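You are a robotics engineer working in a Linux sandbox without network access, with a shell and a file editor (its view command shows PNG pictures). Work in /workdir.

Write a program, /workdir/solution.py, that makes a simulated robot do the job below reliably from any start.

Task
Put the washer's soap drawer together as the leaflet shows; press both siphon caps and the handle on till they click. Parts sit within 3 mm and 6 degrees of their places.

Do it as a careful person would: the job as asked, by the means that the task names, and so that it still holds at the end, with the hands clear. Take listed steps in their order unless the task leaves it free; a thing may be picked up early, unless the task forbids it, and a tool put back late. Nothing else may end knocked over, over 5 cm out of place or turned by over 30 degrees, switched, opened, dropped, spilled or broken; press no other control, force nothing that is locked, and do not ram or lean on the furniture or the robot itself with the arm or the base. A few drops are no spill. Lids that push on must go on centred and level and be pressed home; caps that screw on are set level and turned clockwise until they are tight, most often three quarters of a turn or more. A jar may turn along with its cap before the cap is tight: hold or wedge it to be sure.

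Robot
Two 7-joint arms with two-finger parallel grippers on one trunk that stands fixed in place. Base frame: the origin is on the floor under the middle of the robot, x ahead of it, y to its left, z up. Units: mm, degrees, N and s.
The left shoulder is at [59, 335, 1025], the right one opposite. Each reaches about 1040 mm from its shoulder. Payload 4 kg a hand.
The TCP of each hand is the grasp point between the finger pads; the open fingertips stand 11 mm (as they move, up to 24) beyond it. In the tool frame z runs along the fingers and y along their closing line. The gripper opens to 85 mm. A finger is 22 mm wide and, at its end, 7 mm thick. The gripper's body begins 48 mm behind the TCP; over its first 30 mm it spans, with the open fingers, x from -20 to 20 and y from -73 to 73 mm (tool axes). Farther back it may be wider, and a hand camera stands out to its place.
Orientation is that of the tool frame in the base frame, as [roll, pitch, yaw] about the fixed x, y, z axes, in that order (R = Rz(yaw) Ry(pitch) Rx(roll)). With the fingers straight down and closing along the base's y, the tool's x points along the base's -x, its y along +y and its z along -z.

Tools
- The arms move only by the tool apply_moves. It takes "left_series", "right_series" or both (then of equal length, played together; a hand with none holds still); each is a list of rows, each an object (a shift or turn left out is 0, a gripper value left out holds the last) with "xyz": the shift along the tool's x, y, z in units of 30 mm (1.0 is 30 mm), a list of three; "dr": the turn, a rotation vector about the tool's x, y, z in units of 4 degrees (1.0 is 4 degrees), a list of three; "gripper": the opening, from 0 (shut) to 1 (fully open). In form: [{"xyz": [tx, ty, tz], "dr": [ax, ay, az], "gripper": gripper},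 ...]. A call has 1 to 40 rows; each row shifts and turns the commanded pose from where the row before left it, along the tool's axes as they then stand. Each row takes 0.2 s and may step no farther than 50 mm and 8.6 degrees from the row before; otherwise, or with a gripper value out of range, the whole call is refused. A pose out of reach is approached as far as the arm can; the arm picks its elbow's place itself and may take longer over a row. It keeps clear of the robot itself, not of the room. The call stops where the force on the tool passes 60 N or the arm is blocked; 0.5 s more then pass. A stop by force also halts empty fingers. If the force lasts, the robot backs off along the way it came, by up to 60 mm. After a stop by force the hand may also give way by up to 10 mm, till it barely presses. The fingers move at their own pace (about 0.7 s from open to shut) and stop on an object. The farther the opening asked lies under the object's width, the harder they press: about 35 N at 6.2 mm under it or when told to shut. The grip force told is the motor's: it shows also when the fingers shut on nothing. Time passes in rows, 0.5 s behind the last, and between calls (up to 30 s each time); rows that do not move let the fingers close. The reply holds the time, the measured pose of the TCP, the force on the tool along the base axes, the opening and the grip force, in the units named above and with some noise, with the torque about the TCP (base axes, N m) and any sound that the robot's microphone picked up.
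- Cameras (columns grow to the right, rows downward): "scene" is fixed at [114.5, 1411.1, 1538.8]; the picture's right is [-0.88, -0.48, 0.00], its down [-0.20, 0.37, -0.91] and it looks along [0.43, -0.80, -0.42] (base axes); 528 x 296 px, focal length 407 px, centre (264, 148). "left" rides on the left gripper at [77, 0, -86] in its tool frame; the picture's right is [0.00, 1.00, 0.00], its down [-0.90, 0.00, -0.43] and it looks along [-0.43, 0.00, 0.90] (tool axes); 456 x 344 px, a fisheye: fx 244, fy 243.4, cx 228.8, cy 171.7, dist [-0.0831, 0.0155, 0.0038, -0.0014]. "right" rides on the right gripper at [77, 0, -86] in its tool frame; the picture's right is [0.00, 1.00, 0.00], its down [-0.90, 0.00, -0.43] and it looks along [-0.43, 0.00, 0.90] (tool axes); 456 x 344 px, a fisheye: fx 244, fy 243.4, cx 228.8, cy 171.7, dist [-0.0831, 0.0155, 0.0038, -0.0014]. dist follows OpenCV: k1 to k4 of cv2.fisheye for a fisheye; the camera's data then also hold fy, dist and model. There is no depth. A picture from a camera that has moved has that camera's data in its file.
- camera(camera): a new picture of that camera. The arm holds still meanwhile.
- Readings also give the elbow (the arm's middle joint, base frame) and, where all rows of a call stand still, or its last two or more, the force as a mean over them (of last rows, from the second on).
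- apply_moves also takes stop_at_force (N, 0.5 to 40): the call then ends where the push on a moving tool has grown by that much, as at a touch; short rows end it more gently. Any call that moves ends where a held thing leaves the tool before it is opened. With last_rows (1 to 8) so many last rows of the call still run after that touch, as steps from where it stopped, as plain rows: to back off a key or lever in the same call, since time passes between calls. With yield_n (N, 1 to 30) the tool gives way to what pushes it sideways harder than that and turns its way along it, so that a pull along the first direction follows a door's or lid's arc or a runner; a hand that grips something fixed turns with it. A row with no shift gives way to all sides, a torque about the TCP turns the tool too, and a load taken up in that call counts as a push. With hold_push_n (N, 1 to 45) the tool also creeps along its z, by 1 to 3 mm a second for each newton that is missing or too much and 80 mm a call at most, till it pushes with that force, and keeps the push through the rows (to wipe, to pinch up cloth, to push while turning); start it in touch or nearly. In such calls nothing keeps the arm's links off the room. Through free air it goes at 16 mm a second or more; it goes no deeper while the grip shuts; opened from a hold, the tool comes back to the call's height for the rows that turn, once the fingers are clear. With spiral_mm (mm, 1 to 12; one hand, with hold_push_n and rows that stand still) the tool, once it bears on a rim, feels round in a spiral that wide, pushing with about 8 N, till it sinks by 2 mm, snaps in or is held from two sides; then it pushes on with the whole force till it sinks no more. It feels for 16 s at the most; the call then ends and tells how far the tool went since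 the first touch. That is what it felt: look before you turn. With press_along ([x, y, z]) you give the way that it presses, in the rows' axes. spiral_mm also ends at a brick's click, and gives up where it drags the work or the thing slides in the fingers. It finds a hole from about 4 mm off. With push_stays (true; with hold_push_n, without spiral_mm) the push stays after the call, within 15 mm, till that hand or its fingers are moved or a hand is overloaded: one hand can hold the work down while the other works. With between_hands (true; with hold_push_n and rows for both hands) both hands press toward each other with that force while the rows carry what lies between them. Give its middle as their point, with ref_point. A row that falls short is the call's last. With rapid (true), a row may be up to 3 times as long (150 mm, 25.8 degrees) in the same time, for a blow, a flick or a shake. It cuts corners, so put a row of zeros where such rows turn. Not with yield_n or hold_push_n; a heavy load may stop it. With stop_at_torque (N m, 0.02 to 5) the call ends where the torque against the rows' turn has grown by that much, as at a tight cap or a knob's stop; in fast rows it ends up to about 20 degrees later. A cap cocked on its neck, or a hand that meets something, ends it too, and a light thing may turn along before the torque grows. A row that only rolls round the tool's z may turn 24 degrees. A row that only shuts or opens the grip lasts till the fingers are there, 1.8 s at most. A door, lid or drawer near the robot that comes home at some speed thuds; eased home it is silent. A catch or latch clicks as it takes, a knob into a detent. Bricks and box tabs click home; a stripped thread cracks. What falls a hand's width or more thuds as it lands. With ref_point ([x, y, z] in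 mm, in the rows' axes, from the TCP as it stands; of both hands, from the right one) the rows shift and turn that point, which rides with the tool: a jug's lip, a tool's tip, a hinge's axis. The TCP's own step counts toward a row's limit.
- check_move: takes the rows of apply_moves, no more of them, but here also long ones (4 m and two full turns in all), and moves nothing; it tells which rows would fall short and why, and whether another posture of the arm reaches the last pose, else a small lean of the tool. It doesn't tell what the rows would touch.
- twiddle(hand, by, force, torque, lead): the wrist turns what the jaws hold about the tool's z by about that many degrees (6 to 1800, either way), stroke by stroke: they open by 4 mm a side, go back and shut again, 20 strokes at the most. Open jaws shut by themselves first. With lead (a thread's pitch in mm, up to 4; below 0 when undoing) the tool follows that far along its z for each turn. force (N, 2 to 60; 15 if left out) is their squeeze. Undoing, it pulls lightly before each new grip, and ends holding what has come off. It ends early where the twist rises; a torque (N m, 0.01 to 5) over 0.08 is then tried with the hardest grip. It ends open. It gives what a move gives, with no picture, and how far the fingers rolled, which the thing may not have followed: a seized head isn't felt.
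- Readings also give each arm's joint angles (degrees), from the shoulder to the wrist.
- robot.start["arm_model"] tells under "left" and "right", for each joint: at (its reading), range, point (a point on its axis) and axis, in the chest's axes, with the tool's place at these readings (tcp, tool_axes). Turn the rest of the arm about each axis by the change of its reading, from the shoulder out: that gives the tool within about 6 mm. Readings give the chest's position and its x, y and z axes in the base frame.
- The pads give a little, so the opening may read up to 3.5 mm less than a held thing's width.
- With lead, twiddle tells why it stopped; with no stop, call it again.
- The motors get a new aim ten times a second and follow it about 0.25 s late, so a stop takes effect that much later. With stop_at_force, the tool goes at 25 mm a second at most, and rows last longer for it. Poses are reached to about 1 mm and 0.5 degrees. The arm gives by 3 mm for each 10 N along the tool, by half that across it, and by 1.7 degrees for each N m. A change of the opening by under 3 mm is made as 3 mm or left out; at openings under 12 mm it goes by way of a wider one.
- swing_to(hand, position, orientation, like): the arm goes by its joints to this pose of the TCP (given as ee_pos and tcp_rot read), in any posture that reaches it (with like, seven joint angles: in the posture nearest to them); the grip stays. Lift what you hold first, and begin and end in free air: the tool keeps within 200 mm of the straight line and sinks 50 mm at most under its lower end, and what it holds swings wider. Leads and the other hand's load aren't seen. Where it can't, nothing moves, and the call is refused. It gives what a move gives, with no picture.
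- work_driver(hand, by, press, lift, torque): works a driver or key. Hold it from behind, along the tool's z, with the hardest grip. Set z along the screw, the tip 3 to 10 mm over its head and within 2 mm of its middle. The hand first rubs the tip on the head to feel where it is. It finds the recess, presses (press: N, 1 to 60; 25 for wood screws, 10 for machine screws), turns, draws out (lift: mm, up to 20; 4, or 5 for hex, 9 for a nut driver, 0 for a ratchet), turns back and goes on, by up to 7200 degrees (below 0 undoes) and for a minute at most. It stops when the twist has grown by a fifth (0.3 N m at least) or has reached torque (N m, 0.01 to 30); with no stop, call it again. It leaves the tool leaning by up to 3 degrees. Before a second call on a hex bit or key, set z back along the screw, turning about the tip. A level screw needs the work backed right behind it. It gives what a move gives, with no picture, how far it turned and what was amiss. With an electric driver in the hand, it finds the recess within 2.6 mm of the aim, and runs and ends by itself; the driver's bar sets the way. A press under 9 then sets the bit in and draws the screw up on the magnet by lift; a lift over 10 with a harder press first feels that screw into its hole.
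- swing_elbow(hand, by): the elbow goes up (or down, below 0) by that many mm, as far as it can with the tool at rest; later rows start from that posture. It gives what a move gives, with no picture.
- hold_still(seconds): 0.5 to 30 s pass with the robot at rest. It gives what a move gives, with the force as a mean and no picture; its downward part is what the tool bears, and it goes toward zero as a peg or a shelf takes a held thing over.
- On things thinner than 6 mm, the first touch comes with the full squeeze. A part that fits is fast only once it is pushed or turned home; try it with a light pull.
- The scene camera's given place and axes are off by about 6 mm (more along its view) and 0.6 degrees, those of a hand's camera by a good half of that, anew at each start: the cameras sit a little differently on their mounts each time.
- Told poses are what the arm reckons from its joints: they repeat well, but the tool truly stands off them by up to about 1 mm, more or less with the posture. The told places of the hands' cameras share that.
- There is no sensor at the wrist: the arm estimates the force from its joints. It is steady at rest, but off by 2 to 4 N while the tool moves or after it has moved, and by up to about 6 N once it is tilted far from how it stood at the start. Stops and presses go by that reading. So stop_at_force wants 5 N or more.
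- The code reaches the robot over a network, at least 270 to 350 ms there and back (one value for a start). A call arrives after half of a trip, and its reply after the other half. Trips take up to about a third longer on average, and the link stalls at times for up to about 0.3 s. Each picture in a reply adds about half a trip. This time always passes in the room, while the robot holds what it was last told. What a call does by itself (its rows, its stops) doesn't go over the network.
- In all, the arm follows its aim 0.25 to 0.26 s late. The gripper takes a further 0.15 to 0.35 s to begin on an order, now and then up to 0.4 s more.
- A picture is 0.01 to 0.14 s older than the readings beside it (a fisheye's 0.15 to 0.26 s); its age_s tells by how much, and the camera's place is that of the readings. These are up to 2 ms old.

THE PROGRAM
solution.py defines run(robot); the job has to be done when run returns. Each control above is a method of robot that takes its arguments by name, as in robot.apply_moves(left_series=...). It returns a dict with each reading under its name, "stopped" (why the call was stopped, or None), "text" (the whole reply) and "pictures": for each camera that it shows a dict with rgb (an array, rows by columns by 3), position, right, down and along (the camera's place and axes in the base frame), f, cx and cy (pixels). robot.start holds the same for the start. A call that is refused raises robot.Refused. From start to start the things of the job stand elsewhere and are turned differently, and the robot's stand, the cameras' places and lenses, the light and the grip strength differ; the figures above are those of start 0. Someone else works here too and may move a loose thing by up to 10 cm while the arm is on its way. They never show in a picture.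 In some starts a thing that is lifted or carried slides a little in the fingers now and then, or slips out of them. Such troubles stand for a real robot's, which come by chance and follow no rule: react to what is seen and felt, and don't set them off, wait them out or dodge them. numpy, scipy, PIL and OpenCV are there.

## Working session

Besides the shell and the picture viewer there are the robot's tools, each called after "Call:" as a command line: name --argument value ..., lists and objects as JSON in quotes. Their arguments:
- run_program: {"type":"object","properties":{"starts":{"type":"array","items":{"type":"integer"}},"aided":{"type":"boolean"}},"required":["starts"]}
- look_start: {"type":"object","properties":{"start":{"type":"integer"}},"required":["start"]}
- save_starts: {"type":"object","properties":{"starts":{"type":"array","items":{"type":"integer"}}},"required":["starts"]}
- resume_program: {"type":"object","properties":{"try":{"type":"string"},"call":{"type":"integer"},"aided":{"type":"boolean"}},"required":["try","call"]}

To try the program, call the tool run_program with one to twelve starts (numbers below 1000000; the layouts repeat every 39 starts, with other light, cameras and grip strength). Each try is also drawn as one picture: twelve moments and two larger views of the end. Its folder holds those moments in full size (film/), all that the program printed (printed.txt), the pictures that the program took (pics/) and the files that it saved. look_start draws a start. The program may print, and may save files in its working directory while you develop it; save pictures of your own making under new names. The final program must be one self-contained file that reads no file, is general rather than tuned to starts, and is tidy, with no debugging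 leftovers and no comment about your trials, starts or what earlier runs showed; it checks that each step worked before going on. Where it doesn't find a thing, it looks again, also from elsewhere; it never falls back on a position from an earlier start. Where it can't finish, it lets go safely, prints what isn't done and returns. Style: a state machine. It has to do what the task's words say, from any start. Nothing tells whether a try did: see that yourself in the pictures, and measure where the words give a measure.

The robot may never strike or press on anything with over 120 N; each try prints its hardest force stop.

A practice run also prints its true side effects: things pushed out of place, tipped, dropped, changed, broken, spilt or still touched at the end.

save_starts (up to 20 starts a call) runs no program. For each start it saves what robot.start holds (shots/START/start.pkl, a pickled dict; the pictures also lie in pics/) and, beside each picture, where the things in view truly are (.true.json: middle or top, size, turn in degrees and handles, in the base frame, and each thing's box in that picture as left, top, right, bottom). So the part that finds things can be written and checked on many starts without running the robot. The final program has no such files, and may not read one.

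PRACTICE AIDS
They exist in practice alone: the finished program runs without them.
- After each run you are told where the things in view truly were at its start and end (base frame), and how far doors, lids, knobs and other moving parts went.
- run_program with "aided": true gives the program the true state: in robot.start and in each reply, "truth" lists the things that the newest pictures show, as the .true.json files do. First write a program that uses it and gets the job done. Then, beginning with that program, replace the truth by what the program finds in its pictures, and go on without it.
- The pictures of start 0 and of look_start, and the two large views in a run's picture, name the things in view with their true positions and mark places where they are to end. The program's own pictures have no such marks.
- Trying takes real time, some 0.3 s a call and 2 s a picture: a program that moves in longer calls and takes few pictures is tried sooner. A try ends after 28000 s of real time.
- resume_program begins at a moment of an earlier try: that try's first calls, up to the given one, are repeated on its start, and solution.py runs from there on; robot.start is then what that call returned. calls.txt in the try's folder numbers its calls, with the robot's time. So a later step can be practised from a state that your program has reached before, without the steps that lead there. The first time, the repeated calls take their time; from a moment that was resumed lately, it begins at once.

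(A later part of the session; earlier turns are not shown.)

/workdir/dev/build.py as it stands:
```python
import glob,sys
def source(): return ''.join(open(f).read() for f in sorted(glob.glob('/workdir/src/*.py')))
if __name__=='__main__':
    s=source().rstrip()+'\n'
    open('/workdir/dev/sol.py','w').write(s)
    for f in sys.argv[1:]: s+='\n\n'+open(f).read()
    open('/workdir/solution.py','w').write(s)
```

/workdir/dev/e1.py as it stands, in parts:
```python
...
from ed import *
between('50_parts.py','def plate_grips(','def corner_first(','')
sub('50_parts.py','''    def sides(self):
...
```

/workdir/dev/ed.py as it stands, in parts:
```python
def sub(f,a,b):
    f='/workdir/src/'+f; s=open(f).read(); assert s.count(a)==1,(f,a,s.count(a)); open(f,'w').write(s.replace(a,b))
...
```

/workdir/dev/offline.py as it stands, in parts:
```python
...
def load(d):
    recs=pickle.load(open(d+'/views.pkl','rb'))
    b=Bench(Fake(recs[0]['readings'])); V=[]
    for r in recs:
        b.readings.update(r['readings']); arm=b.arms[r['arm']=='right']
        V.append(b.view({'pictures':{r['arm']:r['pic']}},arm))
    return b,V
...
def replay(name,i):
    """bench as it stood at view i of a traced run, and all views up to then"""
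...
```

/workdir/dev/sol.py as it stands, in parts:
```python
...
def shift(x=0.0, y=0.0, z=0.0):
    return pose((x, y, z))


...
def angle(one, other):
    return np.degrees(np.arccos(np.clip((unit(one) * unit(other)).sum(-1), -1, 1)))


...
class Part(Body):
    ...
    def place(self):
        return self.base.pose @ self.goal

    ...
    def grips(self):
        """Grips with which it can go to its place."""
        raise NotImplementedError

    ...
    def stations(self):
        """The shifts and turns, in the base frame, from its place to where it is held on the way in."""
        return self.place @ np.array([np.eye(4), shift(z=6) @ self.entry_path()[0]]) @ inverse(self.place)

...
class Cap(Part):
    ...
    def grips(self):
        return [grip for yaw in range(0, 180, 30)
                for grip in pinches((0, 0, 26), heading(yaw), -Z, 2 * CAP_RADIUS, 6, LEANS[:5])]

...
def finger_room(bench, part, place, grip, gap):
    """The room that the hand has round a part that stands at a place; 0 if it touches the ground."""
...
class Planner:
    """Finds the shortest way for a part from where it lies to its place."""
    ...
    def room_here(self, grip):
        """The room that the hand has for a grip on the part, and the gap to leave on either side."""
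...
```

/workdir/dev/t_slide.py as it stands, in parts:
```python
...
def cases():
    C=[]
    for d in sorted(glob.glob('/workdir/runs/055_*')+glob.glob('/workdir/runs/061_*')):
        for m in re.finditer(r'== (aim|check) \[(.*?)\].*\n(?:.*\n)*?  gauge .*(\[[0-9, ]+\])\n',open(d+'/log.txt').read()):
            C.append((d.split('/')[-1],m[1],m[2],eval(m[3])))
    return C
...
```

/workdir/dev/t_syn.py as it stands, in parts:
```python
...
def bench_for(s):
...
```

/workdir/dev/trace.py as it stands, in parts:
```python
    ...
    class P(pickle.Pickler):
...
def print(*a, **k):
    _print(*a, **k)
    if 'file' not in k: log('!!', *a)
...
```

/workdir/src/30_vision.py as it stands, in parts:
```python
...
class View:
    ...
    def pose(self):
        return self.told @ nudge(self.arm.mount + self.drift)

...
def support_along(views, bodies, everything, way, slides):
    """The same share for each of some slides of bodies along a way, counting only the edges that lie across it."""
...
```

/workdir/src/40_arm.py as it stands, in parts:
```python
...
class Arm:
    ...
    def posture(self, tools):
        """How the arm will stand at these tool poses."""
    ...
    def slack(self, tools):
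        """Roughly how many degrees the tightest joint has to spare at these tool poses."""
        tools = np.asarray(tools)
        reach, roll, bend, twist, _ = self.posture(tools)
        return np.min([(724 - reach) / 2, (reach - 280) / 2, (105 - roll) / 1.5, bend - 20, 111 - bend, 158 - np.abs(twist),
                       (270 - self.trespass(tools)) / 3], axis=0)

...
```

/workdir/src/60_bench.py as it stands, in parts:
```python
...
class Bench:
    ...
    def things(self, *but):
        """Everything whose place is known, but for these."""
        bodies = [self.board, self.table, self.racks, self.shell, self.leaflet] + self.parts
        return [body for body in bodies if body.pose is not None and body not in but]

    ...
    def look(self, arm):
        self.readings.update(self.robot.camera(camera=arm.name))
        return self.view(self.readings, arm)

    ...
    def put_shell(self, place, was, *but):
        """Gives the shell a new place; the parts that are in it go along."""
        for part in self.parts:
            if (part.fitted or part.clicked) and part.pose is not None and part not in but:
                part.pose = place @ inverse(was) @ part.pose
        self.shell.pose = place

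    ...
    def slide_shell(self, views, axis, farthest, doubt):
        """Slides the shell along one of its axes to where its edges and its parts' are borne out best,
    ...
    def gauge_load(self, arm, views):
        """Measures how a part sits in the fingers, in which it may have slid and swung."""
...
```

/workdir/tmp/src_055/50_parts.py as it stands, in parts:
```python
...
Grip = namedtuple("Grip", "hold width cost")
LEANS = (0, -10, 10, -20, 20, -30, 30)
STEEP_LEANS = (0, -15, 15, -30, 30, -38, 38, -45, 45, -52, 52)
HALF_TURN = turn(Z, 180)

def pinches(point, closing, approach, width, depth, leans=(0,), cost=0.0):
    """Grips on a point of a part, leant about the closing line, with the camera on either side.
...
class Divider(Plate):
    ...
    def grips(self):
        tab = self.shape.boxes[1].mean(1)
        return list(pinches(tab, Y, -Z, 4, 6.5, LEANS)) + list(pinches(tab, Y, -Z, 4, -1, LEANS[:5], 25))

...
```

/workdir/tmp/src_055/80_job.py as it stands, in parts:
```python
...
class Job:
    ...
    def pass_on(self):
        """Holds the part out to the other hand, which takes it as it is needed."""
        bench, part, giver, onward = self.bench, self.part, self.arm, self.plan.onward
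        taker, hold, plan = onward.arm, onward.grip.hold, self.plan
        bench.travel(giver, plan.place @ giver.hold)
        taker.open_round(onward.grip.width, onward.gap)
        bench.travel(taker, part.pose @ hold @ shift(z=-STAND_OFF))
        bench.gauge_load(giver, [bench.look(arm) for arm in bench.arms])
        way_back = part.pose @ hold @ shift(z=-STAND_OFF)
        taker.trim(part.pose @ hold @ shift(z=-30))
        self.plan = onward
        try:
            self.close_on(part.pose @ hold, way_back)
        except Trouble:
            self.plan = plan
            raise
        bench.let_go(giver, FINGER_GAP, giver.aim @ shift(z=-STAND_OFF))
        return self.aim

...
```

```bash
cd /workdir/dev; cat t_slide.py; echo ------; cat t_slide2.py; echo -----; cat t_syn.py; echo ----; cat offline.py; echo ---; cat trace.py
```

```text
from offline import *
from multiprocessing import Pool
def cases():
    C=[]
    for d in sorted(glob.glob('/workdir/runs/055_*')+glob.glob('/workdir/runs/061_*')):
        for m in re.finditer(r'== (aim|check) \[(.*?)\].*\n(?:.*\n)*?  gauge .*(\[[0-9, ]+\])\n',open(d+'/log.txt').read()):
            C.append((d.split('/')[-1],m[1],m[2],eval(m[3])))
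    return C
def one(c):
    name,kind,part,idx=c; b,V=replay(name,idx[-1]); V=[V[i] for i in idx]; right=b.shell.pose; out=[]; t=time.process_time()
    saved=[p.pose for p in b.parts]; board=b.board.pose
    for y in OFFS:
        for p,q in zip(b.parts,saved): p.pose=q
        b.shell.pose=right; b.lay_out(board)
        for v in V: v.drift=np.zeros(6)
        b.put_shell(right@shift(*y),right); b.follow_shell(V); out.append(max(offset(right,b.shell.pose)[:2],key=abs))
    return c,np.round(out,1),(time.process_time()-t)/len(OFFS)
OFFS=((0,0),(0,-4),(4,-2))
if __name__=='__main__':
    C=cases(); C=[C[i] for i in np.random.default_rng(0).permutation(len(C))[:int(sys.argv[1])]]
    with Pool(2) as P: A=P.map(one,C,2)
    E=np.array([a[1] for a in A]); print('n',len(A),'bad share',(np.abs(E)>1.2).mean(0).round(3),'cpu',np.mean([a[2] for a in A]).round(2))
    for a in A:
        if np.abs(a[1]).max()>1.2: print(a[0][0],a[0][1],a[0][2],a[0][3],a[1])
------
from offline import *
for name,idx in (('055_start68',[21,22]),('055_start147',[20,21]),('061_start397',[54,55]),('055_start115',[52,53]),('055_start52',[50,51])):
    b,V=replay(name,idx[-1]); V=[V[i] for i in idx]; right=b.shell.pose
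    b.put_shell(right@shift(y=-3),right)
    s=b.fit_shell(V,b.shell.pose); print(name,round(s,2),offset(right,b.shell.pose).round(1),[v.drift.round(2).tolist() for v in V])
    sl=np.arange(-6,6.1,0.5); sh=sum(support_along(V,bs,b.things(),b.shell.pose[:3,1],sl) for bs in ([b.shell],[p for p in b.parts if p.fitted]))
    print('   ',(sh*100).round().astype(int))
    y=b.likeliest_slide(V); s=b.fit_shell(V,b.shell.pose@shift(y=y)); print('   ',y,round(s,2),offset(right,b.shell.pose).round(1),[v.drift.round(2).tolist() for v in V])
-----
"""synthetic planner test on true layouts"""
from offline import *
def bench_for(s):
    T=truth(s); b=Bench(Fake(pickle.load(open(f'/workdir/shots/{s}/start.pkl','rb'))))
    c=[t for t in T if 'board' in t['name']][0]['centre']; b.lay_out(shift(c[0],c[1],750)); b.shell.pose=b.board.pose@SHELL_STANDS
    L=([t for t in T if 'leaflet' in t['name']]+[dict(centre=(c[0]+257,c[1]),yaw=-90)])[0]; b.leaflet.pose=shift(*L['centre'][:2],750)@turn(Z,L['yaw']+90)@shift(-257)@LEAFLET_STANDS
    caps=[t for t in T if 'cap' in t['name']]
    for p in b.parts:
        if p.rack is not None: p.pose=b.board.pose@p.rack
        t=caps.pop(0) if isinstance(p,Cap) else [t for t in T if p.name in t['name']][0]
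        p.t=t
        if isinstance(p,Cap): p.pose=pose(t['centre'])@turn(Z,t['yaw']+90)@turn(X,-90)@pose(-p.shape.middle)
        if isinstance(p,Cover): p.pose=pose(t['centre'])@turn(Z,t['yaw'])@pose(-p.shape.middle)
        if isinstance(p,Handle): p.pose=pose(t['centre'])@turn(Z,t['yaw'])@turn(X,-90)@pose(-p.shape.middle)
    return b
def show(b,p,n=4):
    out=[]
    for k in range(n):
        t0=time.time(); pl=Planner(b,p).best()
        if pl is None: out.append(f'NO PLAN {time.time()-t0:.0f}s'); break
        t=p.pose@pl.grip.hold; u=pl.place@pl.grip.hold
        out.append(f"{pl.arm.name[0]} w{pl.grip.width:.0f} t{angle(t[:3,2],-Z):.0f}/{angle(u[:3,2],-Z):.0f} s{pl.arm.slack([t,u]).min():.0f} r{finger_room(b,p,p.pose,pl.grip,pl.gap):.0f} {time.time()-t0:.0f}s"+(f" pass t{angle((pl.place@pl.onward.grip.hold)[:3,2],-Z):.0f}" if pl.onward else ''))
        p.pose=pl.place
        if pl.final or p.topples() or pl.onward: break
    return ' > '.join(out)
if __name__=='__main__':
  for s in [int(a) for a in sys.argv[1:]]:
    b=bench_for(s); out=[]
    for p in b.parts:
        if isinstance(p,Cap): out.append(f"[{carry(inverse(b.board.pose),p.middle).round()[:2]} {p.t['yaw']}]")
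        r=show(b,p)
        if isinstance(p,(Cap,Handle)) or 'NO' in r or '>' in r or 'pass' in r: out.append(p.name[-5:]+': '+r)
        p.pose=p.place
    print(s,' | '.join(out),flush=True)
----
import build,pickle,glob,json,time,sys,os
exec(build.source())
def truth(s):
    T={}
    for c in ['scene','left','right']:
        for t in json.load(open(f'/workdir/shots/{s}/pics/000_{c}.true.json'))['things']: T[(t['name'],tuple(t['centre']))]=t
    return list(T.values())
class Fake:
    def __init__(s,start): s.start=start
def load(d):
    recs=pickle.load(open(d+'/views.pkl','rb'))
    b=Bench(Fake(recs[0]['readings'])); V=[]
    for r in recs:
        b.readings.update(r['readings']); arm=b.arms[r['arm']=='right']
        V.append(b.view({'pictures':{r['arm']:r['pic']}},arm))
    return b,V
def draw(views,bodies,out,cols=3,s=1.4,imgs=None,others=()):
    ims=[]
    for i,v in enumerate(views):
        a=cv2.resize((v.rgb if imgs is None else imgs[i]).astype(np.uint8),None,fx=s,fy=s,interpolation=cv2.INTER_CUBIC)
        for b in bodies:
            p,_=v.edges(b,list(bodies)+list(others))
            for u in v.project(carry(b.pose,p)): cv2.circle(a,tuple(int(x*16) for x in (u+.5)*s-.5),8,(255,0,255),-1,shift=4)
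        ims.append(a)
    while len(ims)%cols: ims.append(ims[0]*0)
    cv2.imwrite(out,np.vstack([np.hstack(ims[i:i+cols]) for i in range(0,len(ims),cols)])[:,:,::-1])
DIRS={int(d.split('start')[1]):d for d in sorted(glob.glob('/workdir/runs/00[67]_*')) if len(pickle.load(open(d+'/views.pkl','rb')))>5}
np.set_printoptions(suppress=True,linewidth=200)
def ready(s):
    k=pickle.load(open('/workdir/dev/kit.pkl','rb'))[s]; b,V=load(DIRS[s])
    b.shell.pose,b.leaflet.pose=k['shell'],k['leaflet']; b.lay_out(b.shell.pose@inverse(SHELL_STANDS))
    for a,m,w in zip(b.arms,k['mounts'],k['white']): a.mount,a.white=m,w
    for v,d in zip(V,k['drift']): v.drift=d
    for p in b.parts:
        if p.rack is not None: p.pose=b.board.pose@p.rack
    return b,V[2:]
def replay(name,i):
    """bench as it stood at view i of a traced run, and all views up to then"""
    d=glob.glob(f'/workdir/runs/*{name}')[0]; recs=pickle.load(open(d+'/views.pkl','rb'))
    b=Bench(Fake(recs[0]['readings'])); V=[]
    for r in recs[:i+1]:
        b.readings.update(r['readings']); arm=b.arms[r['arm']=='right']
        V.append(b.view({'pictures':{r['arm']:r['pic']}},arm))
    k=recs[i]['snap']; b.lay_out(k['board']); b.shell.pose,b.leaflet.pose=k['shell'],k['leaflet']
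    for p,(q,f) in zip(b.parts,k['parts']): p.pose,p.fitted=q,f
    for a,m,w,l in zip(b.arms,k['mounts'],k['white'],k['loads']):
        a.mount,a.white,a.aim=m,w,a.tool
        if l: a.load,a.hold=b.parts[l[0]],l[1]
    return b,V
def crop(v,c,half=60,n=400,bodies=(),others=()):
    f=frame_of(c,c-v.eye,-Z+0.01*X); g=np.linspace(-half,half,n)
    P=carry(f,np.stack(np.meshgrid(g,g,[0.]),-1)[:,:,0])
    im=np.ascontiguousarray(sample(v.rgb,v.project(P),cv2.INTER_CUBIC).clip(0,255).astype(np.uint8))
    e=carry(inverse(f),v.eye)
    for b in bodies:
        p,_=v.edges(b,list(bodies)+list(others)); q=carry(inverse(f)@b.pose,p); q=e+(q-e)*(-e[2]/(q[:,2:]-e[2]))
        for u in (q[:,:2]+half)/(2*half)*(n-1): cv2.circle(im,tuple(int(x*16) for x in u),14,(255,0,255),-1,cv2.LINE_AA,shift=4)
    return im
def sheet(ims,cols=4,out='/workdir/tmp/a.png'):
    ims=list(ims)
    while len(ims)%cols: ims.append(ims[0]*0)
    cv2.imwrite(out,np.vstack([np.hstack(ims[i:i+cols]) for i in range(0,len(ims),cols)])[:,:,::-1])
import io,re
def thaw(run,call,state):
    """job as it stood at a state of a traced run"""
    d=glob.glob(f'/workdir/runs/*{run}')[0]
    S=[s for s in pickle.load(open(d+'/states.pkl','rb')) if s[0]==call and s[1]==state][-1]
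    N=int(re.findall(rf'== {state} .*views=(\d+) call={call}\n',open(d+'/log.txt').read())[-1])
    recs=pickle.load(open(d+'/views.pkl','rb')); job=Job(Fake(recs[N-1]['readings'])); b=job.bench
    objs=[job,b,*b.arms,b.board,b.table,b.racks,b.shell,b.leaflet,b.surrounds,*b.parts]
    class U(pickle.Unpickler):
        def persistent_load(self,t): return objs[t[1]] if t[0]=='obj' else globals()[t[1]](*t[2]) if t[0]=='nt' else None
    for o,x in zip(objs,U(io.BytesIO(S[2])).load()): vars(o).update(x)
    for a in b.arms:
        b.readings[a.name+'_ee_pos']=a.aim[:3,3]; b.readings[a.name+'_tcp_rot']=Rotation.from_matrix(a.aim[:3,:3]).as_euler('xyz',degrees=True)
    return job
---


# ---- debug tracing (development only)
import pickle, time, os, sys
np.set_printoptions(suppress=True, linewidth=200, precision=2)
_LOG = open('log.txt', 'w'); _REC = []; _JOB = [None]
def log(*a): print(*a, file=_LOG, flush=True)
def _r(x, n=1): return np.round(np.asarray(x, float), n).tolist()
def _wrap(cls, name, after=None, before=None):
    f = getattr(cls, name)
    def g(self, *a, **k):
        c = before(self, *a, **k) if before else None
        r = f(self, *a, **k)
        if after: after(self, r, c, *a, **k)
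        return r
    g.__name__ = name; setattr(cls, name, g)
def _snapshot(b):
    return dict(shell=b.shell.pose, leaflet=b.leaflet.pose, board=b.board.pose, parts=[(p.pose, p.fitted) for p in b.parts], mounts=[a.mount for a in b.arms], white=[a.white for a in b.arms],
                loads=[(b.parts.index(a.load), a.hold) if a.load else None for a in b.arms])
import io, base64
_STATES = []; _CALLS = [0]
def _objects(job):
    b = job.bench
    return [job, b, *b.arms, b.board, b.table, b.racks, b.shell, b.leaflet, b.surrounds, *b.parts]
def _freeze(job):
    objs = _objects(job)
    class P(pickle.Pickler):
        def persistent_id(self, o):
            for i, x in enumerate(objs):
                if o is x: return ('obj', i)
            if isinstance(o, tuple) and hasattr(o, '_fields'): return ('nt', type(o).__name__, tuple(o))
            if isinstance(o, View): return ('none',)
    f = io.BytesIO()
    P(f).dump([{k: v for k, v in vars(o).items() if k not in ('robot', 'readings', 'shape', 'views', 'goal', 'rack', 'base', 'name', 'colour', 'parts', 'arms')} for o in objs])
    return f.getvalue()
def _thaw(job, data):
    objs = _objects(job)
    class U(pickle.Unpickler):
        def persistent_load(self, t):
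            return objs[t[1]] if t[0] == 'obj' else globals()[t[1]](*t[2]) if t[0] == 'nt' else None
    for o, d in zip(objs, U(io.BytesIO(data)).load()): vars(o).update(d)
class _Counted:
    def __init__(self, robot): self._r = robot
    def __getattr__(self, k):
        f = getattr(self._r, k)
        if k in ('start', 'Refused'): return f
        def g(*a, **kw):
            _CALLS[0] += 1
            return f(*a, **kw)
        return g
def _state(name):
    def before(job, *a, **k):
        _JOB[0] = job
        _STATES.append((_CALLS[0], name, _freeze(job)))
        log(f"== {name} [{job.part.name if job.part else ''}] t={job.bench.readings['time_s']:.0f} cpu={time.process_time():.0f} views={len(_REC)} call={_CALLS[0]}")
    return before
for _n, _f in list(vars(Job).items()):
    if callable(_f) and _n not in ('__init__', 'run', 'height', 'close_on', 'carry_on', 'come_behind') and not _n.startswith('_'): _wrap(Job, _n, before=_state(_n))
def _view(b, v, c, reply, arm):
    v.index = len(_REC)
    _REC.append(dict(pic=reply['pictures'][arm.name], arm=arm.name, readings={k: x for k, x in reply.items() if k not in ('pictures', 'arm_model')}, snap=_snapshot(b)))
_wrap(Bench, 'view', _view)
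def _truth(b, p):
    T = [t for t in b.readings.get('truth') or [] if p.name in t['name']]
    return _r(min([p.middle - t['centre'] for t in T], key=np.linalg.norm)) if T and p.pose is not None else ''
def _rel(b, p): return _r(carry(inverse(b.board.pose), p.middle)) if p.pose is not None else None
_MER = []
_wrap(Search, 'refine', lambda b, r, c, *a: _MER.append(round(float(r), 2)))
def _spot(s, r, c):
    b, p, views = s.bench, s.part, [e.view for e in s.evidence]
    log('  spot', p.name, r, _rel(b, p), _r(p.down, 2) if r else '', _MER[-8:], _truth(b, p), [v.index for v in views][:4]); _MER.clear()
_wrap(Search, 'spot', _spot, lambda *a: _MER.clear()); _wrap(Search, 'confirm', _spot, lambda *a: _MER.clear())
def _gauge(b, r, c, p, views, slack):
    log('  gauge', p.name, round(float(r), 2), 'moved', _r(offset(c[0], p.pose)), 'to place', _r(offset(p.place, p.pose)), 'shell', _r(offset(c[1], b.shell.pose)), _truth(b, p), [v.index for v in views])
_wrap(Bench, 'gauge', _gauge, lambda b, p, v, s: (next((a.tool @ inverse(a.hold) for a in b.arms if a.load is p), p.pose), b.shell.pose))
_wrap(Cap, 'bore', lambda p, r, c, v, o: log('  bore', v.index, round(float(r), 2)))
def _plan(job, r, c):
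    pl = job.plan; t = job.part.pose @ pl.grip.hold; u = pl.place @ pl.grip.hold
    log('  plan', pl.arm.name, 'final' if pl.final else 'pass' if pl.onward else 'shift', 'w', pl.grip.width, 'tilts', _r([angle(t[:3, 2], -Z), angle(u[:3, 2], -Z)], 0), 'slack', _r(pl.arm.slack([t, u]), 0),
        'room', _r([finger_room(job.bench, job.part, job.part.pose, pl.grip, pl.gap), finger_room(job.bench, job.part, pl.place, pl.grip, 0)]), 'to', _r(carry(inverse(job.bench.board.pose), pl.place[:3, 3]), 0))
_wrap(Job, 'choose_grip', _plan)
_wrap(Job, 'reach', lambda job, r, c: (log('  reach', _MER, _r(offset(c, job.part.pose)), _truth(job.bench, job.part)), _MER.clear()), lambda job: (_MER.clear(), job.part.pose)[1])
_NC = [0]
def _call(arm, r, c, rows, **o):
    t = arm.readings['text']; _NC[0] += 1
    extra = ' | '.join(l for l in t.split('\n') if l and not any(l.startswith(k) for k in ('time_s', 'left_', 'right_', 'chest', 'left joints', 'right joints', 'head pan')))
    if o or r or extra or (len(rows) <= 3 and (arm.load or rows[0].get('gripper') == 0)):
        h = _r(offset(arm.load.place, arm.load.pose)) if arm.load and apart(arm.load.place, arm.load.pose)[0] < 80 else ''
        log('   call', arm.name[0], len(rows), o or '', 'F', _r(arm.reading('force'), 0), 'open', arm.opening, float(arm.reading('grasp_force')), h, r or extra[:200])
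_wrap(Arm, 'call', _call)
def _follow(arm, r, c, poses, *a, **k):
    d = apart(arm.tool, poses[-1])
    if (d[0] > 4 or d[1] > 2) and sys._getframe(2).f_code.co_name not in ('press', 'push'):
        log('   short', arm.name, _r(d), 'goal', _r(poses[-1][:3, 3], 0), _r(poses[-1][:3, 2], 2), 'model', _r([x for i, x in enumerate(arm.posture(poses[-1])) if i != 4], 0), 'q', _r(arm.reading('joint angles'), 0), 'elbow', _r(arm.reading('elbow'), 0))
_wrap(Arm, 'follow', _follow)
_print = print
def print(*a, **k):
    _print(*a, **k)
    if 'file' not in k: log('!!', *a)
_run = run
def run(robot):
    robot = _Counted(robot)
    try:
        if 'RESUME' in globals():
            _CALLS[0] = RESUME[0]; job = Job(robot); _thaw(job, base64.b64decode(RESUME[2])); job.bench.unrest = job.moves = 0
            globals().get('TWEAK', lambda job: None)(job)
            job.find_board = getattr(job, RESUME[1]); job.run()
        else: _run(robot)
    except Exception:
        import traceback; log(traceback.format_exc()); raise
    finally: pickle.dump(_REC, open('views.pkl', 'wb')); pickle.dump(_STATES, open('states.pkl', 'wb'))
def _bears(s, r, c):
    p, views = s.part, [e.view for e in s.evidence]
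    if len(views) > 1: log('  bears', p.name, r, _r(support(views, p, s.bench.things(p)), 2), _r(np.ravel(coverage(s.evidence, p.shape, p.pose[None])), 2))
_wrap(Search, 'bears_out', _bears)
```

```bash
cd /workdir; diff tmp/src_055/60_bench.py src/60_bench.py; ls runs | tail -40; cat dev/t_start.py; cat dev/t_why3.py
```

```text
256a257,258
>         for arm in free:
>             self.swing_away(arm)
335a338,346
>     def slide_shell(self, views, axis, farthest, doubt):
>         """Slides the shell along one of its axes to where its edges and its parts' are borne out best,
>         if that is better by the share 'doubt' than where it stands."""
>         way, slides = self.shell.pose[:3, axis], np.arange(-farthest, farthest, 0.5)
>         shares = sum(support_along(views, bodies, self.things(), way, slides)
>                      for bodies in ([self.shell], [part for part in self.parts if part.fitted]))
>         best = np.argmax((shares + 0.1) * (1 + doubt * (np.abs(slides) <= 1)))
>         self.put_shell(pose(slides[best] * way) @ self.shell.pose, self.shell.pose)
> 
339,343c350,356
<         found = [(self.fit_shell(views, before), self.shell.pose)]
<         for enough, steps in ((0.85, (0,)), (0.6, (-5, 5))):
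<             if best_of(found)[0] < enough:
<                 found += [(self.fit_shell(views, before @ shift(x, y), play((3, 3, 0.3), (0.05, 0.05, 1))) - 0.06, self.shell.pose)
<                           for x, y in itertools.product(steps, (0, -6, 6, -12, 12, 20))]
---
>         for view in views:
>             view.drift = np.zeros(6)
>         self.slide_shell(views, 0, 10, 0.25)
>         self.slide_shell(views, 1, 22, 0.08)
>         found = [(self.fit_shell(views, self.shell.pose), self.shell.pose)]
>         if found[0][0] < 0.7:
>             found.append((self.fit_shell(views, self.shell.pose, play((3, 3, 0.3), (0.05, 0.05, 1))) - 0.06, self.shell.pose))
050_start30
050_start37
052_start30
052_start37
052_start77
053_start30
053_start37
053_start77
054_start108
054_start30
054_start37
054_start69
054_start76
055_start115
055_start116
055_start147
055_start186
055_start52
055_start68
055_start70
055_start71
055_start72
055_start73
055_start74
055_start75
056_start390
056_start391
056_start392
056_start393
056_start394
056_start395
056_start396
056_start397
056_start398
056_start399
056_start400
056_start401
061_start392
061_start397
061_start398
from offline import *
for d in sorted(glob.glob('/workdir/shots/*/start.pkl'),key=lambda d:int(d.split('/')[3])):
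    s=int(d.split('/')[3])
    if len(sys.argv)>1 and str(s) not in sys.argv[1:]: continue
    st=pickle.load(open(d,'rb')); b=Bench(Fake(st))
    print(s,*[(a.tool[:3,3].round().astype(int).tolist(),a.reading('joint angles').round().astype(int).tolist(),'F' if a.flipped else '',round(np.linalg.norm(a.reading('elbow')-a.joints(a.tool)[1])),round(float(a.slack([a.tool])[0])),round(float(a.posture(a.tool).twist))) for a in b.arms])
from offline import *
def why(b,p,n=14):
    P=Planner(b,p); G=P.loose_grips(); rows=[]
    print(p.name,'mid',carry(inverse(b.board.pose),p.middle).round(),'axis',p.pose[:3,2].round(2),'leaflet y',round(carry(inverse(b.board.pose),b.leaflet.pose[:3,3])[1]))
    H=p.pose@np.array([g.hold for g in G])
    for a in b.arms:
        S=np.min([a.slack(st@H) for st in (np.eye(4),shift(z=60))],0)
        for g,s,t in zip(G,S,H):
            if s<-12: continue
            hull=open_hand(g,2.5).hull; pts=np.vstack([carry(above(t,h),hull) for h in (0,20,40)]); bodies=b.obstacles(p,b.board,b.table); c=[clearance(pts,[q],8) for q in bodies]; q=bodies[int(np.argmin(c))]
            k=q.shape.distance(carry(inverse(q.pose),pts)).argmin()
            rows.append((round(float(min(c)),1),round(float(P.room_here(g)[0]),1),a.name[0],round(float(s)),g.width,round(float(p.bite(g)),1),g.hold[:3,3].round().tolist(),t[:3,2].round(2).tolist(),getattr(q,'name',[n for n,v in vars(b).items() if v is q]),hull[k%len(hull)].round().tolist(),k//len(hull)))
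    for r in sorted(rows,key=lambda r:-r[0])[:n]: print('  ',*r)
if __name__=='__main__':
    for run,call in zip(sys.argv[1::2],sys.argv[2::2]):
        job=thaw(run,int(call),'choose_grip'); why(job.bench,job.part)
```

```bash
cd /workdir/dev; export OMP_NUM_THREADS=1 OPENBLAS_NUM_THREADS=1; grep -n -B12 -A22 "\[82, 83\]" ../runs/055_start186/log.txt | cut -c1-230
```

```text
293-== find [gel flap] t=1047 cpu=207 views=79 call=418
294-  spot gel flap True [24.4, -247.2, 3.5] [-0.0, -1.0, 0.01] [0.84] [0.3, -0.4, 0.9] [79, 80]
295-== size_up [gel flap] t=1066 cpu=209 views=81 call=425
296-== choose_grip [gel flap] t=1066 cpu=209 views=81 call=425
297-  plan right pass w 62.6 tilts [8.0, 39.0] slack [39.0, 32.0] room [2.9, 8.0] to [-40.0, 76.0, 82.0]
298-== reach [gel flap] t=1066 cpu=210 views=81 call=425
299-  reach [0.82] [-0.0, -0.1, -0.6, -0.9, -0.1, -0.0] [0.7, -0.9, 1.3]
300-== take [gel flap] t=1078 cpu=211 views=82 call=429
301-   call r 7 {'stop_at_force': 10} F [1.0, -0.0, -0.0] open 72.7 0.1  
302-   call r 3  F [1.0, -0.0, 1.0] open 62.6 25.3  
303-   call r 7 {'stop_at_force': 15} F [1.0, -1.0, -1.0] open 62.6 24.6  
304-== pass_on [gel flap] t=1086 cpu=211 views=82 call=433
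305:  gauge gel flap 0.84 moved [0.1, -2.6, 1.1, -0.2, -0.1, 0.6] to place [-129.7, 61.2, 77.0, 35.6, -74.6, -135.8] shell [0.5, -1.8, -0.3, -0.0, -0.0, 0.0] [0.6, 0.2, 0.4] [82, 83]
306-   call l 8 {'stop_at_force': 10} F [-1.0, -1.0, 1.0] open 14.4 0.0  
307-   call l 3  F [-1.0, -1.0, 1.0] open 4.0 21.4  
308-== aim [gel flap] t=1115 cpu=212 views=84 call=447
309-   call l 3  F [-0.0, 1.0, 0.0] open 4.0 21.1 [-3.2, 0.3, 69.4, 0.0, 8.1, -0.3] 
310-  gauge gel flap 0.83 moved [-0.6, 1.2, -0.8, -0.1, 1.2, -0.3] to place [-4.0, 1.1, 69.7, -0.0, 9.4, -0.5] shell [0.0, -0.0, -0.0, -0.0, -0.0, -0.0] [-0.0, -0.6, -0.7] [84, 85]
311-== fit [gel flap] t=1139 cpu=215 views=86 call=457
312-   call l 3  F [0.0, 0.0, 0.0] open 4.0 21.3 [-3.9, -0.3, 63.6, -0.3, 8.2, 0.0] 
313-   call l 3  F [-0.0, 1.0, 0.0] open 4.0 20.9 [-0.9, -0.0, 63.1, 0.0, 7.9, 0.1] 
314-   call l 23 {'stop_at_force': 12} F [1.0, 1.0, 1.0] open 4.0 21.1 [0.4, -0.0, 44.0, 0.3, -0.1, -0.1] 
315-   call l 17 {'stop_at_force': 14} F [2.0, -0.0, 2.0] open 4.0 21.2 [1.3, 0.6, 1.4, 0.3, -0.1, -0.1] 
316-== release [gel flap] t=1154 cpu=215 views=86 call=461
317-== check [gel flap] t=1162 cpu=215 views=86 call=465
318-  gauge gel flap 0.81 moved [0.6, 1.0, 1.3, 1.0, -0.4, 0.2] to place [0.6, 1.0, 1.4, 1.0, -0.4, 0.2] shell [-0.0, -0.0, -0.0, 0.0, 0.0, -0.0] [0.8, -0.1, -0.5] [86, 87]
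319-== done [gel flap] t=1162 cpu=217 views=88 call=467
320-== choose_part [gel flap] t=1162 cpu=217 views=88 call=467
321-== find [softener cover] t=1162 cpu=217 views=88 call=467
322-  spot softener cover True [-79.9, 199.6, 13.2] [0.0, 0.01, -1.0] [0.8] [1.0, 0.3, -0.3] [88, 89]
323-== size_up [softener cover] t=1181 cpu=220 views=90 call=475
324-== choose_grip [softener cover] t=1181 cpu=220 views=90 call=475
325-  plan left final w 12 tilts [0.0, 0.0] slack [24.0, 20.0] room [8.0, 8.0] to [23.0, 49.0, 49.0]
326-== reach [softener cover] t=1181 cpu=220 views=90 call=475
327-  reach [0.84] [0.1, -0.0, 0.1, -0.0, 0.1, -0.0] [1.0, 0.2, -0.2]
```

```bash
cd /workdir/dev; export OMP_NUM_THREADS=1 OPENBLAS_NUM_THREADS=1; cat > t_slide3.py <<'E'
from t_slide import *
def curve(c):
    name,kind,part,idx=c; b,V=replay(name,idx[-1]); V=[V[i] for i in idx]; sl=np.arange(-8,8.1,0.5)
    out=[support_along(V,bs,b.things(),b.shell.pose[:3,1],sl) for bs in ([b.shell],[p for p in b.parts if p.fitted])]
    return c,out
if __name__=='__main__':
    C=cases()
    with Pool(2) as P: A=P.map(curve,C,2)
    pickle.dump(A,open('/workdir/tmp/curves.pkl','wb')); print(len(A))
E
time python3 t_slide3.py
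```

```text
288
real	0m58.386s
user	1m36.993s
sys	0m16.486s
```

```bash
cd /workdir/dev; export OMP_NUM_THREADS=1 OPENBLAS_NUM_THREADS=1; cat > t_slide4.py <<'E'
import pickle,numpy as np
A=pickle.load(open('/workdir/tmp/curves.pkl','rb')); sl=np.arange(-8,8.1,0.5)
for kind in ('aim','check'):
    S=np.array([a[1][0]+a[1][1] for a in A if a[0][1]==kind]); print(kind,len(S))
    for doubt in (0,0.04,0.08,0.12,0.16,0.2,0.3):
        row=[]
        for off in (0,-2,2,-3,3,-4,4):
            best=sl[np.argmax((S+0.1)*(1+doubt*(np.abs(sl-off)<=1)),1)]
            row.append((np.abs(best)>1.6).mean())
        print(doubt,np.round(row,3))
for a in A:
    S=a[1][0]+a[1][1]; b=sl[np.argmax((S+0.1)*(1+0.08*(np.abs(sl)<=1)))]
    if abs(b)>1.1: print(a[0],b,(a[1][0][8:25]*100).round().astype(int),(np.array(a[1][1])[8:25]*100).round().astype(int))
E
python3 t_slide4.py
```

```text
aim 144
0 [0.007 0.007 0.007 0.007 0.007 0.007 0.007]
0.04 [0.007 0.007 0.007 0.007 0.007 0.007 0.007]
0.08 [0.007 0.007 0.007 0.014 0.007 0.014 0.007]
0.12 [0.007 0.007 0.007 0.014 0.007 0.014 0.007]
0.16 [0.007 0.021 0.007 0.028 0.007 0.021 0.007]
0.2 [0.007 0.021 0.014 0.028 0.021 0.028 0.014]
0.3 [0.007 0.028 0.035 0.035 0.069 0.035 0.049]
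check 144
0 [0.042 0.042 0.042 0.042 0.042 0.042 0.042]
0.04 [0.035 0.042 0.042 0.042 0.042 0.042 0.042]
0.08 [0.028 0.042 0.049 0.049 0.056 0.042 0.042]
0.12 [0.021 0.042 0.056 0.049 0.069 0.042 0.049]
0.16 [0.007 0.042 0.049 0.056 0.076 0.042 0.062]
0.2 [0.007 0.042 0.049 0.062 0.09  0.042 0.076]
0.3 [0.    0.062 0.069 0.104 0.132 0.069 0.118]
('055_start186', 'aim', 'gel flap', [84, 85]) 2.0 [29 27 31 30 32 31 37 39 37 36 39 48 59 57 50 40 39] [27 27 27 31 33 30 23 22 28 41 54 64 69 55 36 32 32]
('055_start68', 'check', 'handle', [88, 89]) 2.0 [23 25 24 20 12 37 49 33 18 19 19 45 47 21 16 24 14] [25 27 33 32 31 28 32 28 29 35 40 45 46 32 19 18 20]
('055_start70', 'check', 'handle', [104, 105]) -2.5 [15 26 57 59 51 43 46 30 21 25 62 71 42 20 20 18 15] [17 38 50 49 57 55 47 35 39 42 31 28 32 31 27 20 21]
('055_start74', 'check', 'siphon cap', [23, 24]) 1.5 [21 27 40 45 42 41 28 17 17 32 51 61 50 41 29 23 28] [0 0 0 0 0 0 0 0 0 0 0 0 0 0 0 0 0]
('055_start74', 'check', 'handle', [91, 92]) -2.0 [12  9 33 68 70 39 39 46 32 37 41 56 47 14 12 20  9] [16 20 33 46 49 51 53 45 36 30 26 22 25 24 20 17 16]
('061_start392', 'check', 'siphon cap', [23, 24]) -3.5 [55 63 59 49 35 31 42 50 56 48 49 43 37 36 40 41 41] [0 0 0 0 0 0 0 0 0 0 0 0 0 0 0 0 0]
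```

```bash
cd /workdir/dev; export OMP_NUM_THREADS=1 OPENBLAS_NUM_THREADS=1; python3 - <<'E'
import sys; sys.path.insert(0,'/workdir/dev')
from ed import *
sub('60_bench.py','self.slide_shell(views, 1, 22, 0.08)','self.slide_shell(views, 1, 22, 0.12)')
sub('80_job.py','''        bench.gauge_load(giver, [bench.look(arm) for arm in bench.arms])
''','''        shell = bench.shell.pose
        bench.gauge_load(giver, [bench.look(arm) for arm in bench.arms])
        bench.put_shell(shell, bench.shell.pose)  # these pictures show it badly
''')
E
grep -n "choose_grip \[gel" -A3 ../runs/061_start398/log.txt | cut -c1-200; cat > t_flap.py <<'E'
from t_syn import *
def detail(b,p):
    rows=[]
    for a in b.arms:
        for g in p.grips():
            for tw in p.twins:
                t=p.pose@g.hold; u=p.place@tw@g.hold
                s1=min(a.slack([t,shift(z=60)@t])); s2=min(a.slack(p.stations()@u))
                r1=Planner(b,p).room_here(g)[0]; r2=finger_room(b,p,p.place@tw,g,0)
                if r1>1.2 and r2>0.5: rows.append((round(float(min(s1,s2)),1),a.name[0],round(float(s1)),round(float(s2)),round(float(r1),1),round(float(r2),1),t[:3,2].round(2).tolist(),u[:3,2].round(2).tolist(),[round(float(x)) for x in a.posture(t)[:4]],[round(float(x)) for x in a.posture(p.stations()[1]@u)[:4]]))
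    return sorted(rows,key=lambda r:-r[0])
if __name__=='__main__':
    b=bench_for(int(sys.argv[1]))
    for p in b.parts:
        if p.name==sys.argv[2]:
            for r in detail(b,p)[:12]: print(*r)
            break
        p.pose=p.place
E
python3 t_flap.py 8 "gel flap"
```

```text
268:== choose_grip [gel flap] t=947 cpu=212 views=68 call=380
269-  plan right shift w 0 tilts [15.0, 15.0] slack [22.0, 25.0] room [8.0, 8.0] to [35.0, -290.0, 0.0]
270-== shove [gel flap] t=947 cpu=217 views=68 call=380
271-   call r 3  F [0.0, -2.0, -0.0] open 0.0 27.8  
--
281:== choose_grip [gel flap] t=1010 cpu=222 views=72 call=406
282-  plan right shift w 0 tilts [15.0, 15.0] slack [23.0, 25.0] room [8.0, 8.0] to [34.0, -290.0, -0.0]
283-== shove [gel flap] t=1010 cpu=227 views=72 call=406
284-   call r 3  F [1.0, -0.0, -0.0] open 0.0 21.7  
--
294:== choose_grip [gel flap] t=1077 cpu=233 views=76 call=433
295-  plan right final w 4 tilts [30.0, 30.0] slack [2.0, 25.0] room [8.0, 8.0] to [89.0, 20.0, 4.0]
296-== reach [gel flap] t=1077 cpu=233 views=76 call=433
297-  reach [0.96] [0.0, 0.2, 0.0, 0.2, 0.0, 0.1] [-0.0, -0.6, 0.4]
-2.2 r -2 15 8.0 8.0 [0.5, 0.0, -0.87] [0.5, 0.0, -0.87] [502, 51, 18, -124] [694, 24, 65, -135]
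-2.2 r -2 15 8.0 8.0 [0.5, 0.0, -0.87] [0.5, 0.0, -0.87] [502, 51, 18, 56] [694, 24, 65, 45]
-8.9 r 1 -9 8.0 8.0 [0.34, 0.0, -0.94] [0.34, 0.0, -0.94] [557, 23, 33, -153] [742, 79, 94, -147]
-8.9 r 13 -9 8.0 8.0 [0.34, 0.0, -0.94] [0.34, 0.0, -0.94] [557, 23, 33, 27] [742, 79, 94, 33]
-9.2 r 1 -9 8.0 8.0 [0.34, 0.0, -0.94] [0.34, 0.0, -0.94] [556, 22, 34, -153] [742, 97, 95, -147]
-9.2 r 14 -9 8.0 8.0 [0.34, 0.0, -0.94] [0.34, 0.0, -0.94] [556, 22, 34, 27] [742, 97, 95, 33]
-20.7 l -21 11 8.0 8.0 [0.5, 0.0, -0.87] [0.5, 0.0, -0.87] [758, 79, 76, 129] [623, 24, 50, 140]
-20.7 l -21 11 8.0 8.0 [0.5, 0.0, -0.87] [0.5, 0.0, -0.87] [758, 79, 76, -51] [623, 24, 50, -40]
-31.9 r -32 -9 8.0 8.0 [-0.34, 0.0, -0.94] [0.34, -0.0, -0.94] [778, 86, 117, -172] [742, 97, 94, 33]
-31.9 r -32 -9 8.0 8.0 [-0.34, 0.0, -0.94] [0.34, -0.0, -0.94] [778, 86, 117, 8] [742, 97, 94, -147]
-32.8 r -6 -33 8.0 8.0 [0.17, 0.0, -0.98] [0.17, 0.0, -0.98] [614, 13, 52, -163] [790, 93, 102, -148]
-32.8 r 32 -33 8.0 8.0 [0.17, 0.0, -0.98] [0.17, 0.0, -0.98] [614, 13, 52, 17] [790, 93, 102, 32]
```

```bash
cd /workdir/dev; export OMP_NUM_THREADS=1 OPENBLAS_NUM_THREADS=1; cat > t_flap2.py <<'E'
from t_syn import *
from multiprocessing import Pool
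def best(b,p):
    rows=[]
    for a in b.arms:
        for g in p.grips():
            for tw in p.twins:
                t=p.pose@g.hold; u=p.place@tw@g.hold
                s1=min(a.slack([t,shift(z=60)@t])); s2=min(a.slack(p.stations()@u))
                rows.append((min(s1,s2),a,g,tw,t))
    for s,a,g,tw,t in sorted(rows,key=lambda r:-r[0]):
        if Planner(b,p).room_here(g)[0]>1.2 and finger_room(b,p,p.place@tw,g,0)>0.5: return f"{a.name[0]}{s:.0f}@{angle(t[:3,2],-Z):.0f}"
    return 'none'
def one(s):
    b=bench_for(s); out=[]
    for p in b.parts:
        if not isinstance(p,Cap): out.append(best(b,p))
        p.pose=p.place
    return s,b.board.pose[:2,3].round(),out
if __name__=='__main__':
    with Pool(2) as P:
        for r in P.imap(one,range(39)): print(r[0],r[1],*[f'{x:9}' for x in r[2]])
E
python3 - <<'E'
import sys; sys.path.insert(0,'/workdir/dev')
from ed import *
sub('50_parts.py','return list(pinches(tab, Y, -Z, 4, 6.5, LEANS)) + list','return list(pinches(tab, Y, -Z, 4, 6.5, FINE_LEANS)) + list')
sub('50_parts.py','''LEANS = (0, -10, 10, -20, 20, -30, 30)
''','''LEANS = (0, -10, 10, -20, 20, -30, 30)
FINE_LEANS = LEANS + (-15, 15, -24, 24, -27, 27, -35, 35)
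''')
E
time python3 t_flap2.py
```

```text
0 [628. 100.] l21@15    r25@15    r22@10    l21@27    l3@35     l30@20    l30@10    none     
1 [628. -50.] r24@10    r30@10    r35@0     r11@10    r12@20    l37@20    l25@10    none     
2 [628. -50.] r24@10    r30@10    r35@0     r11@10    r12@20    r26@20    l25@10    l20@0    
3 [628.   0.] r22@15    r33@10    r34@0     l16@35    r5@24     l31@20    l27@10    l2@0     
4 [528.  50.] r30@0     r39@0     r37@10    l27@20    r19@15    l24@20    l34@0     l16@0    
5 [478.  50.] r33@10    r35@10    r37@15    l31@10    r25@15    r30@10    l32@10    none     
6 [528. 100.] l29@10    r30@0     r30@10    l27@15    l11@20    l24@20    l34@0     l28@0    
7 [578. -50.] r28@0     r40@0     r35@10    r14@10    r14@15    l37@10    l26@0     none     
8 [628.  50.] r20@20    r29@10    r23@0     l19@30    r2@27     l29@10    l28@10    l26@0    
9 [ 628. -100.] r24@10    r27@10    r36@0     r17@10    r13@15    r27@20    l18@10    none     
10 [478. -50.] r36@15    r38@10    r40@15    r20@0     r28@0     r36@10    l29@0     r17@0    
11 [528.   0.] r31@10    r37@0     r39@10    r24@0     r19@10    r28@10    l34@0     none     
12 [478.  50.] r33@10    r35@10    r37@15    l31@10    r25@15    l19@10    l32@10    none     
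13 [528.   0.] r31@10    r37@0     r39@10    r24@0     r19@10    l28@10    l34@0     l29@0    
14 [ 478. -100.] r35@20    r38@10    r41@15    r21@10    r30@0     r39@10    l30@0     none     
15 [628.   0.] r22@15    r33@10    r34@0     l16@35    r5@24     r27@20    l27@10    l22@0    
16 [578.  50.] r24@10    r29@10    r30@0     l25@24    r8@20     l29@20    l34@0     none     
17 [578. -50.] r28@0     r40@0     r35@10    r14@10    r14@15    r29@10    l26@0     l31@0    
18 [428.  50.] r36@10    r41@10    r36@20    l30@10    r26@15    l26@20    l36@10    r15@0    
19 [ 578. -100.] r33@10    r37@0     r38@10    r14@0     r22@10    r39@0     l23@10    r11@0    
20 [428.  50.] r36@10    r41@10    r36@20    l30@10    r26@15    r23@10    l36@10    none     
21 [528.  50.] r30@0     r39@0     r37@10    l27@20    r19@15    l26@10    l34@0     none     
22 [478. -50.] r36@15    r38@10    r40@15    r20@0     r28@0     r37@10    l29@0     none     
23 [578.  50.] r24@10    r29@10    r30@0     l25@24    r8@20     l32@10    l34@0     l-2@0    
24 [528.  50.] r30@0     r39@0     r37@10    l27@20    r19@15    l25@20    l34@0     l20@0    
25 [528.  50.] r30@0     r39@0     r37@10    l27@20    r19@15    l23@20    l34@0     none     
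26 [478.  50.] r33@10    r35@10    r37@15    l31@10    r25@15    l34@20    l32@10    l22@0    
27 [528.   0.] r31@10    r37@0     r39@10    r24@0     r19@10    r30@0     l34@0     l34@0    
28 [528.   0.] r31@10    r37@0     r39@10    r24@0     r19@10    r28@10    l34@0     none     
29 [528.  50.] r30@0     r39@0     r37@10    l27@20    r19@15    l24@20    l34@0     none     
30 [628. -50.] r24@10    r30@10    r35@0     r11@10    r12@20    r31@10    l25@10    l20@0    
31 [428. -50.] r35@20    r40@10    r41@20    r27@10    r24@0     l21@20    l34@10    l25@0    
32 [ 478. -100.] r35@20    r38@10    r41@15    r21@10    r30@0     r33@10    l30@0     none     
33 [628. 100.] l21@15    r25@15    r22@10    l21@27    l3@35     l32@10    l30@10    none     
34 [528. -50.] r35@10    r35@0     r40@10    r25@0     r18@10    l23@10    l32@0     l21@0    
35 [478.   0.] r35@10    r37@10    r40@15    r21@0     r23@15    l28@20    l30@10    none     
36 [578.   0.] r28@0     r39@0     r31@10    l20@30    r13@15    l29@10    l32@0     none     
37 [478.  50.] r33@10    r35@10    r37@15    l31@10    r25@15    l17@20    l32@10    l11@0    
38 [528. 100.] l29@10    r30@0     r30@10    l27@15    l11@20    l25@20    l34@0     l31@0    
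real	0m13.121s
user	0m24.557s
sys	0m0.434s
```

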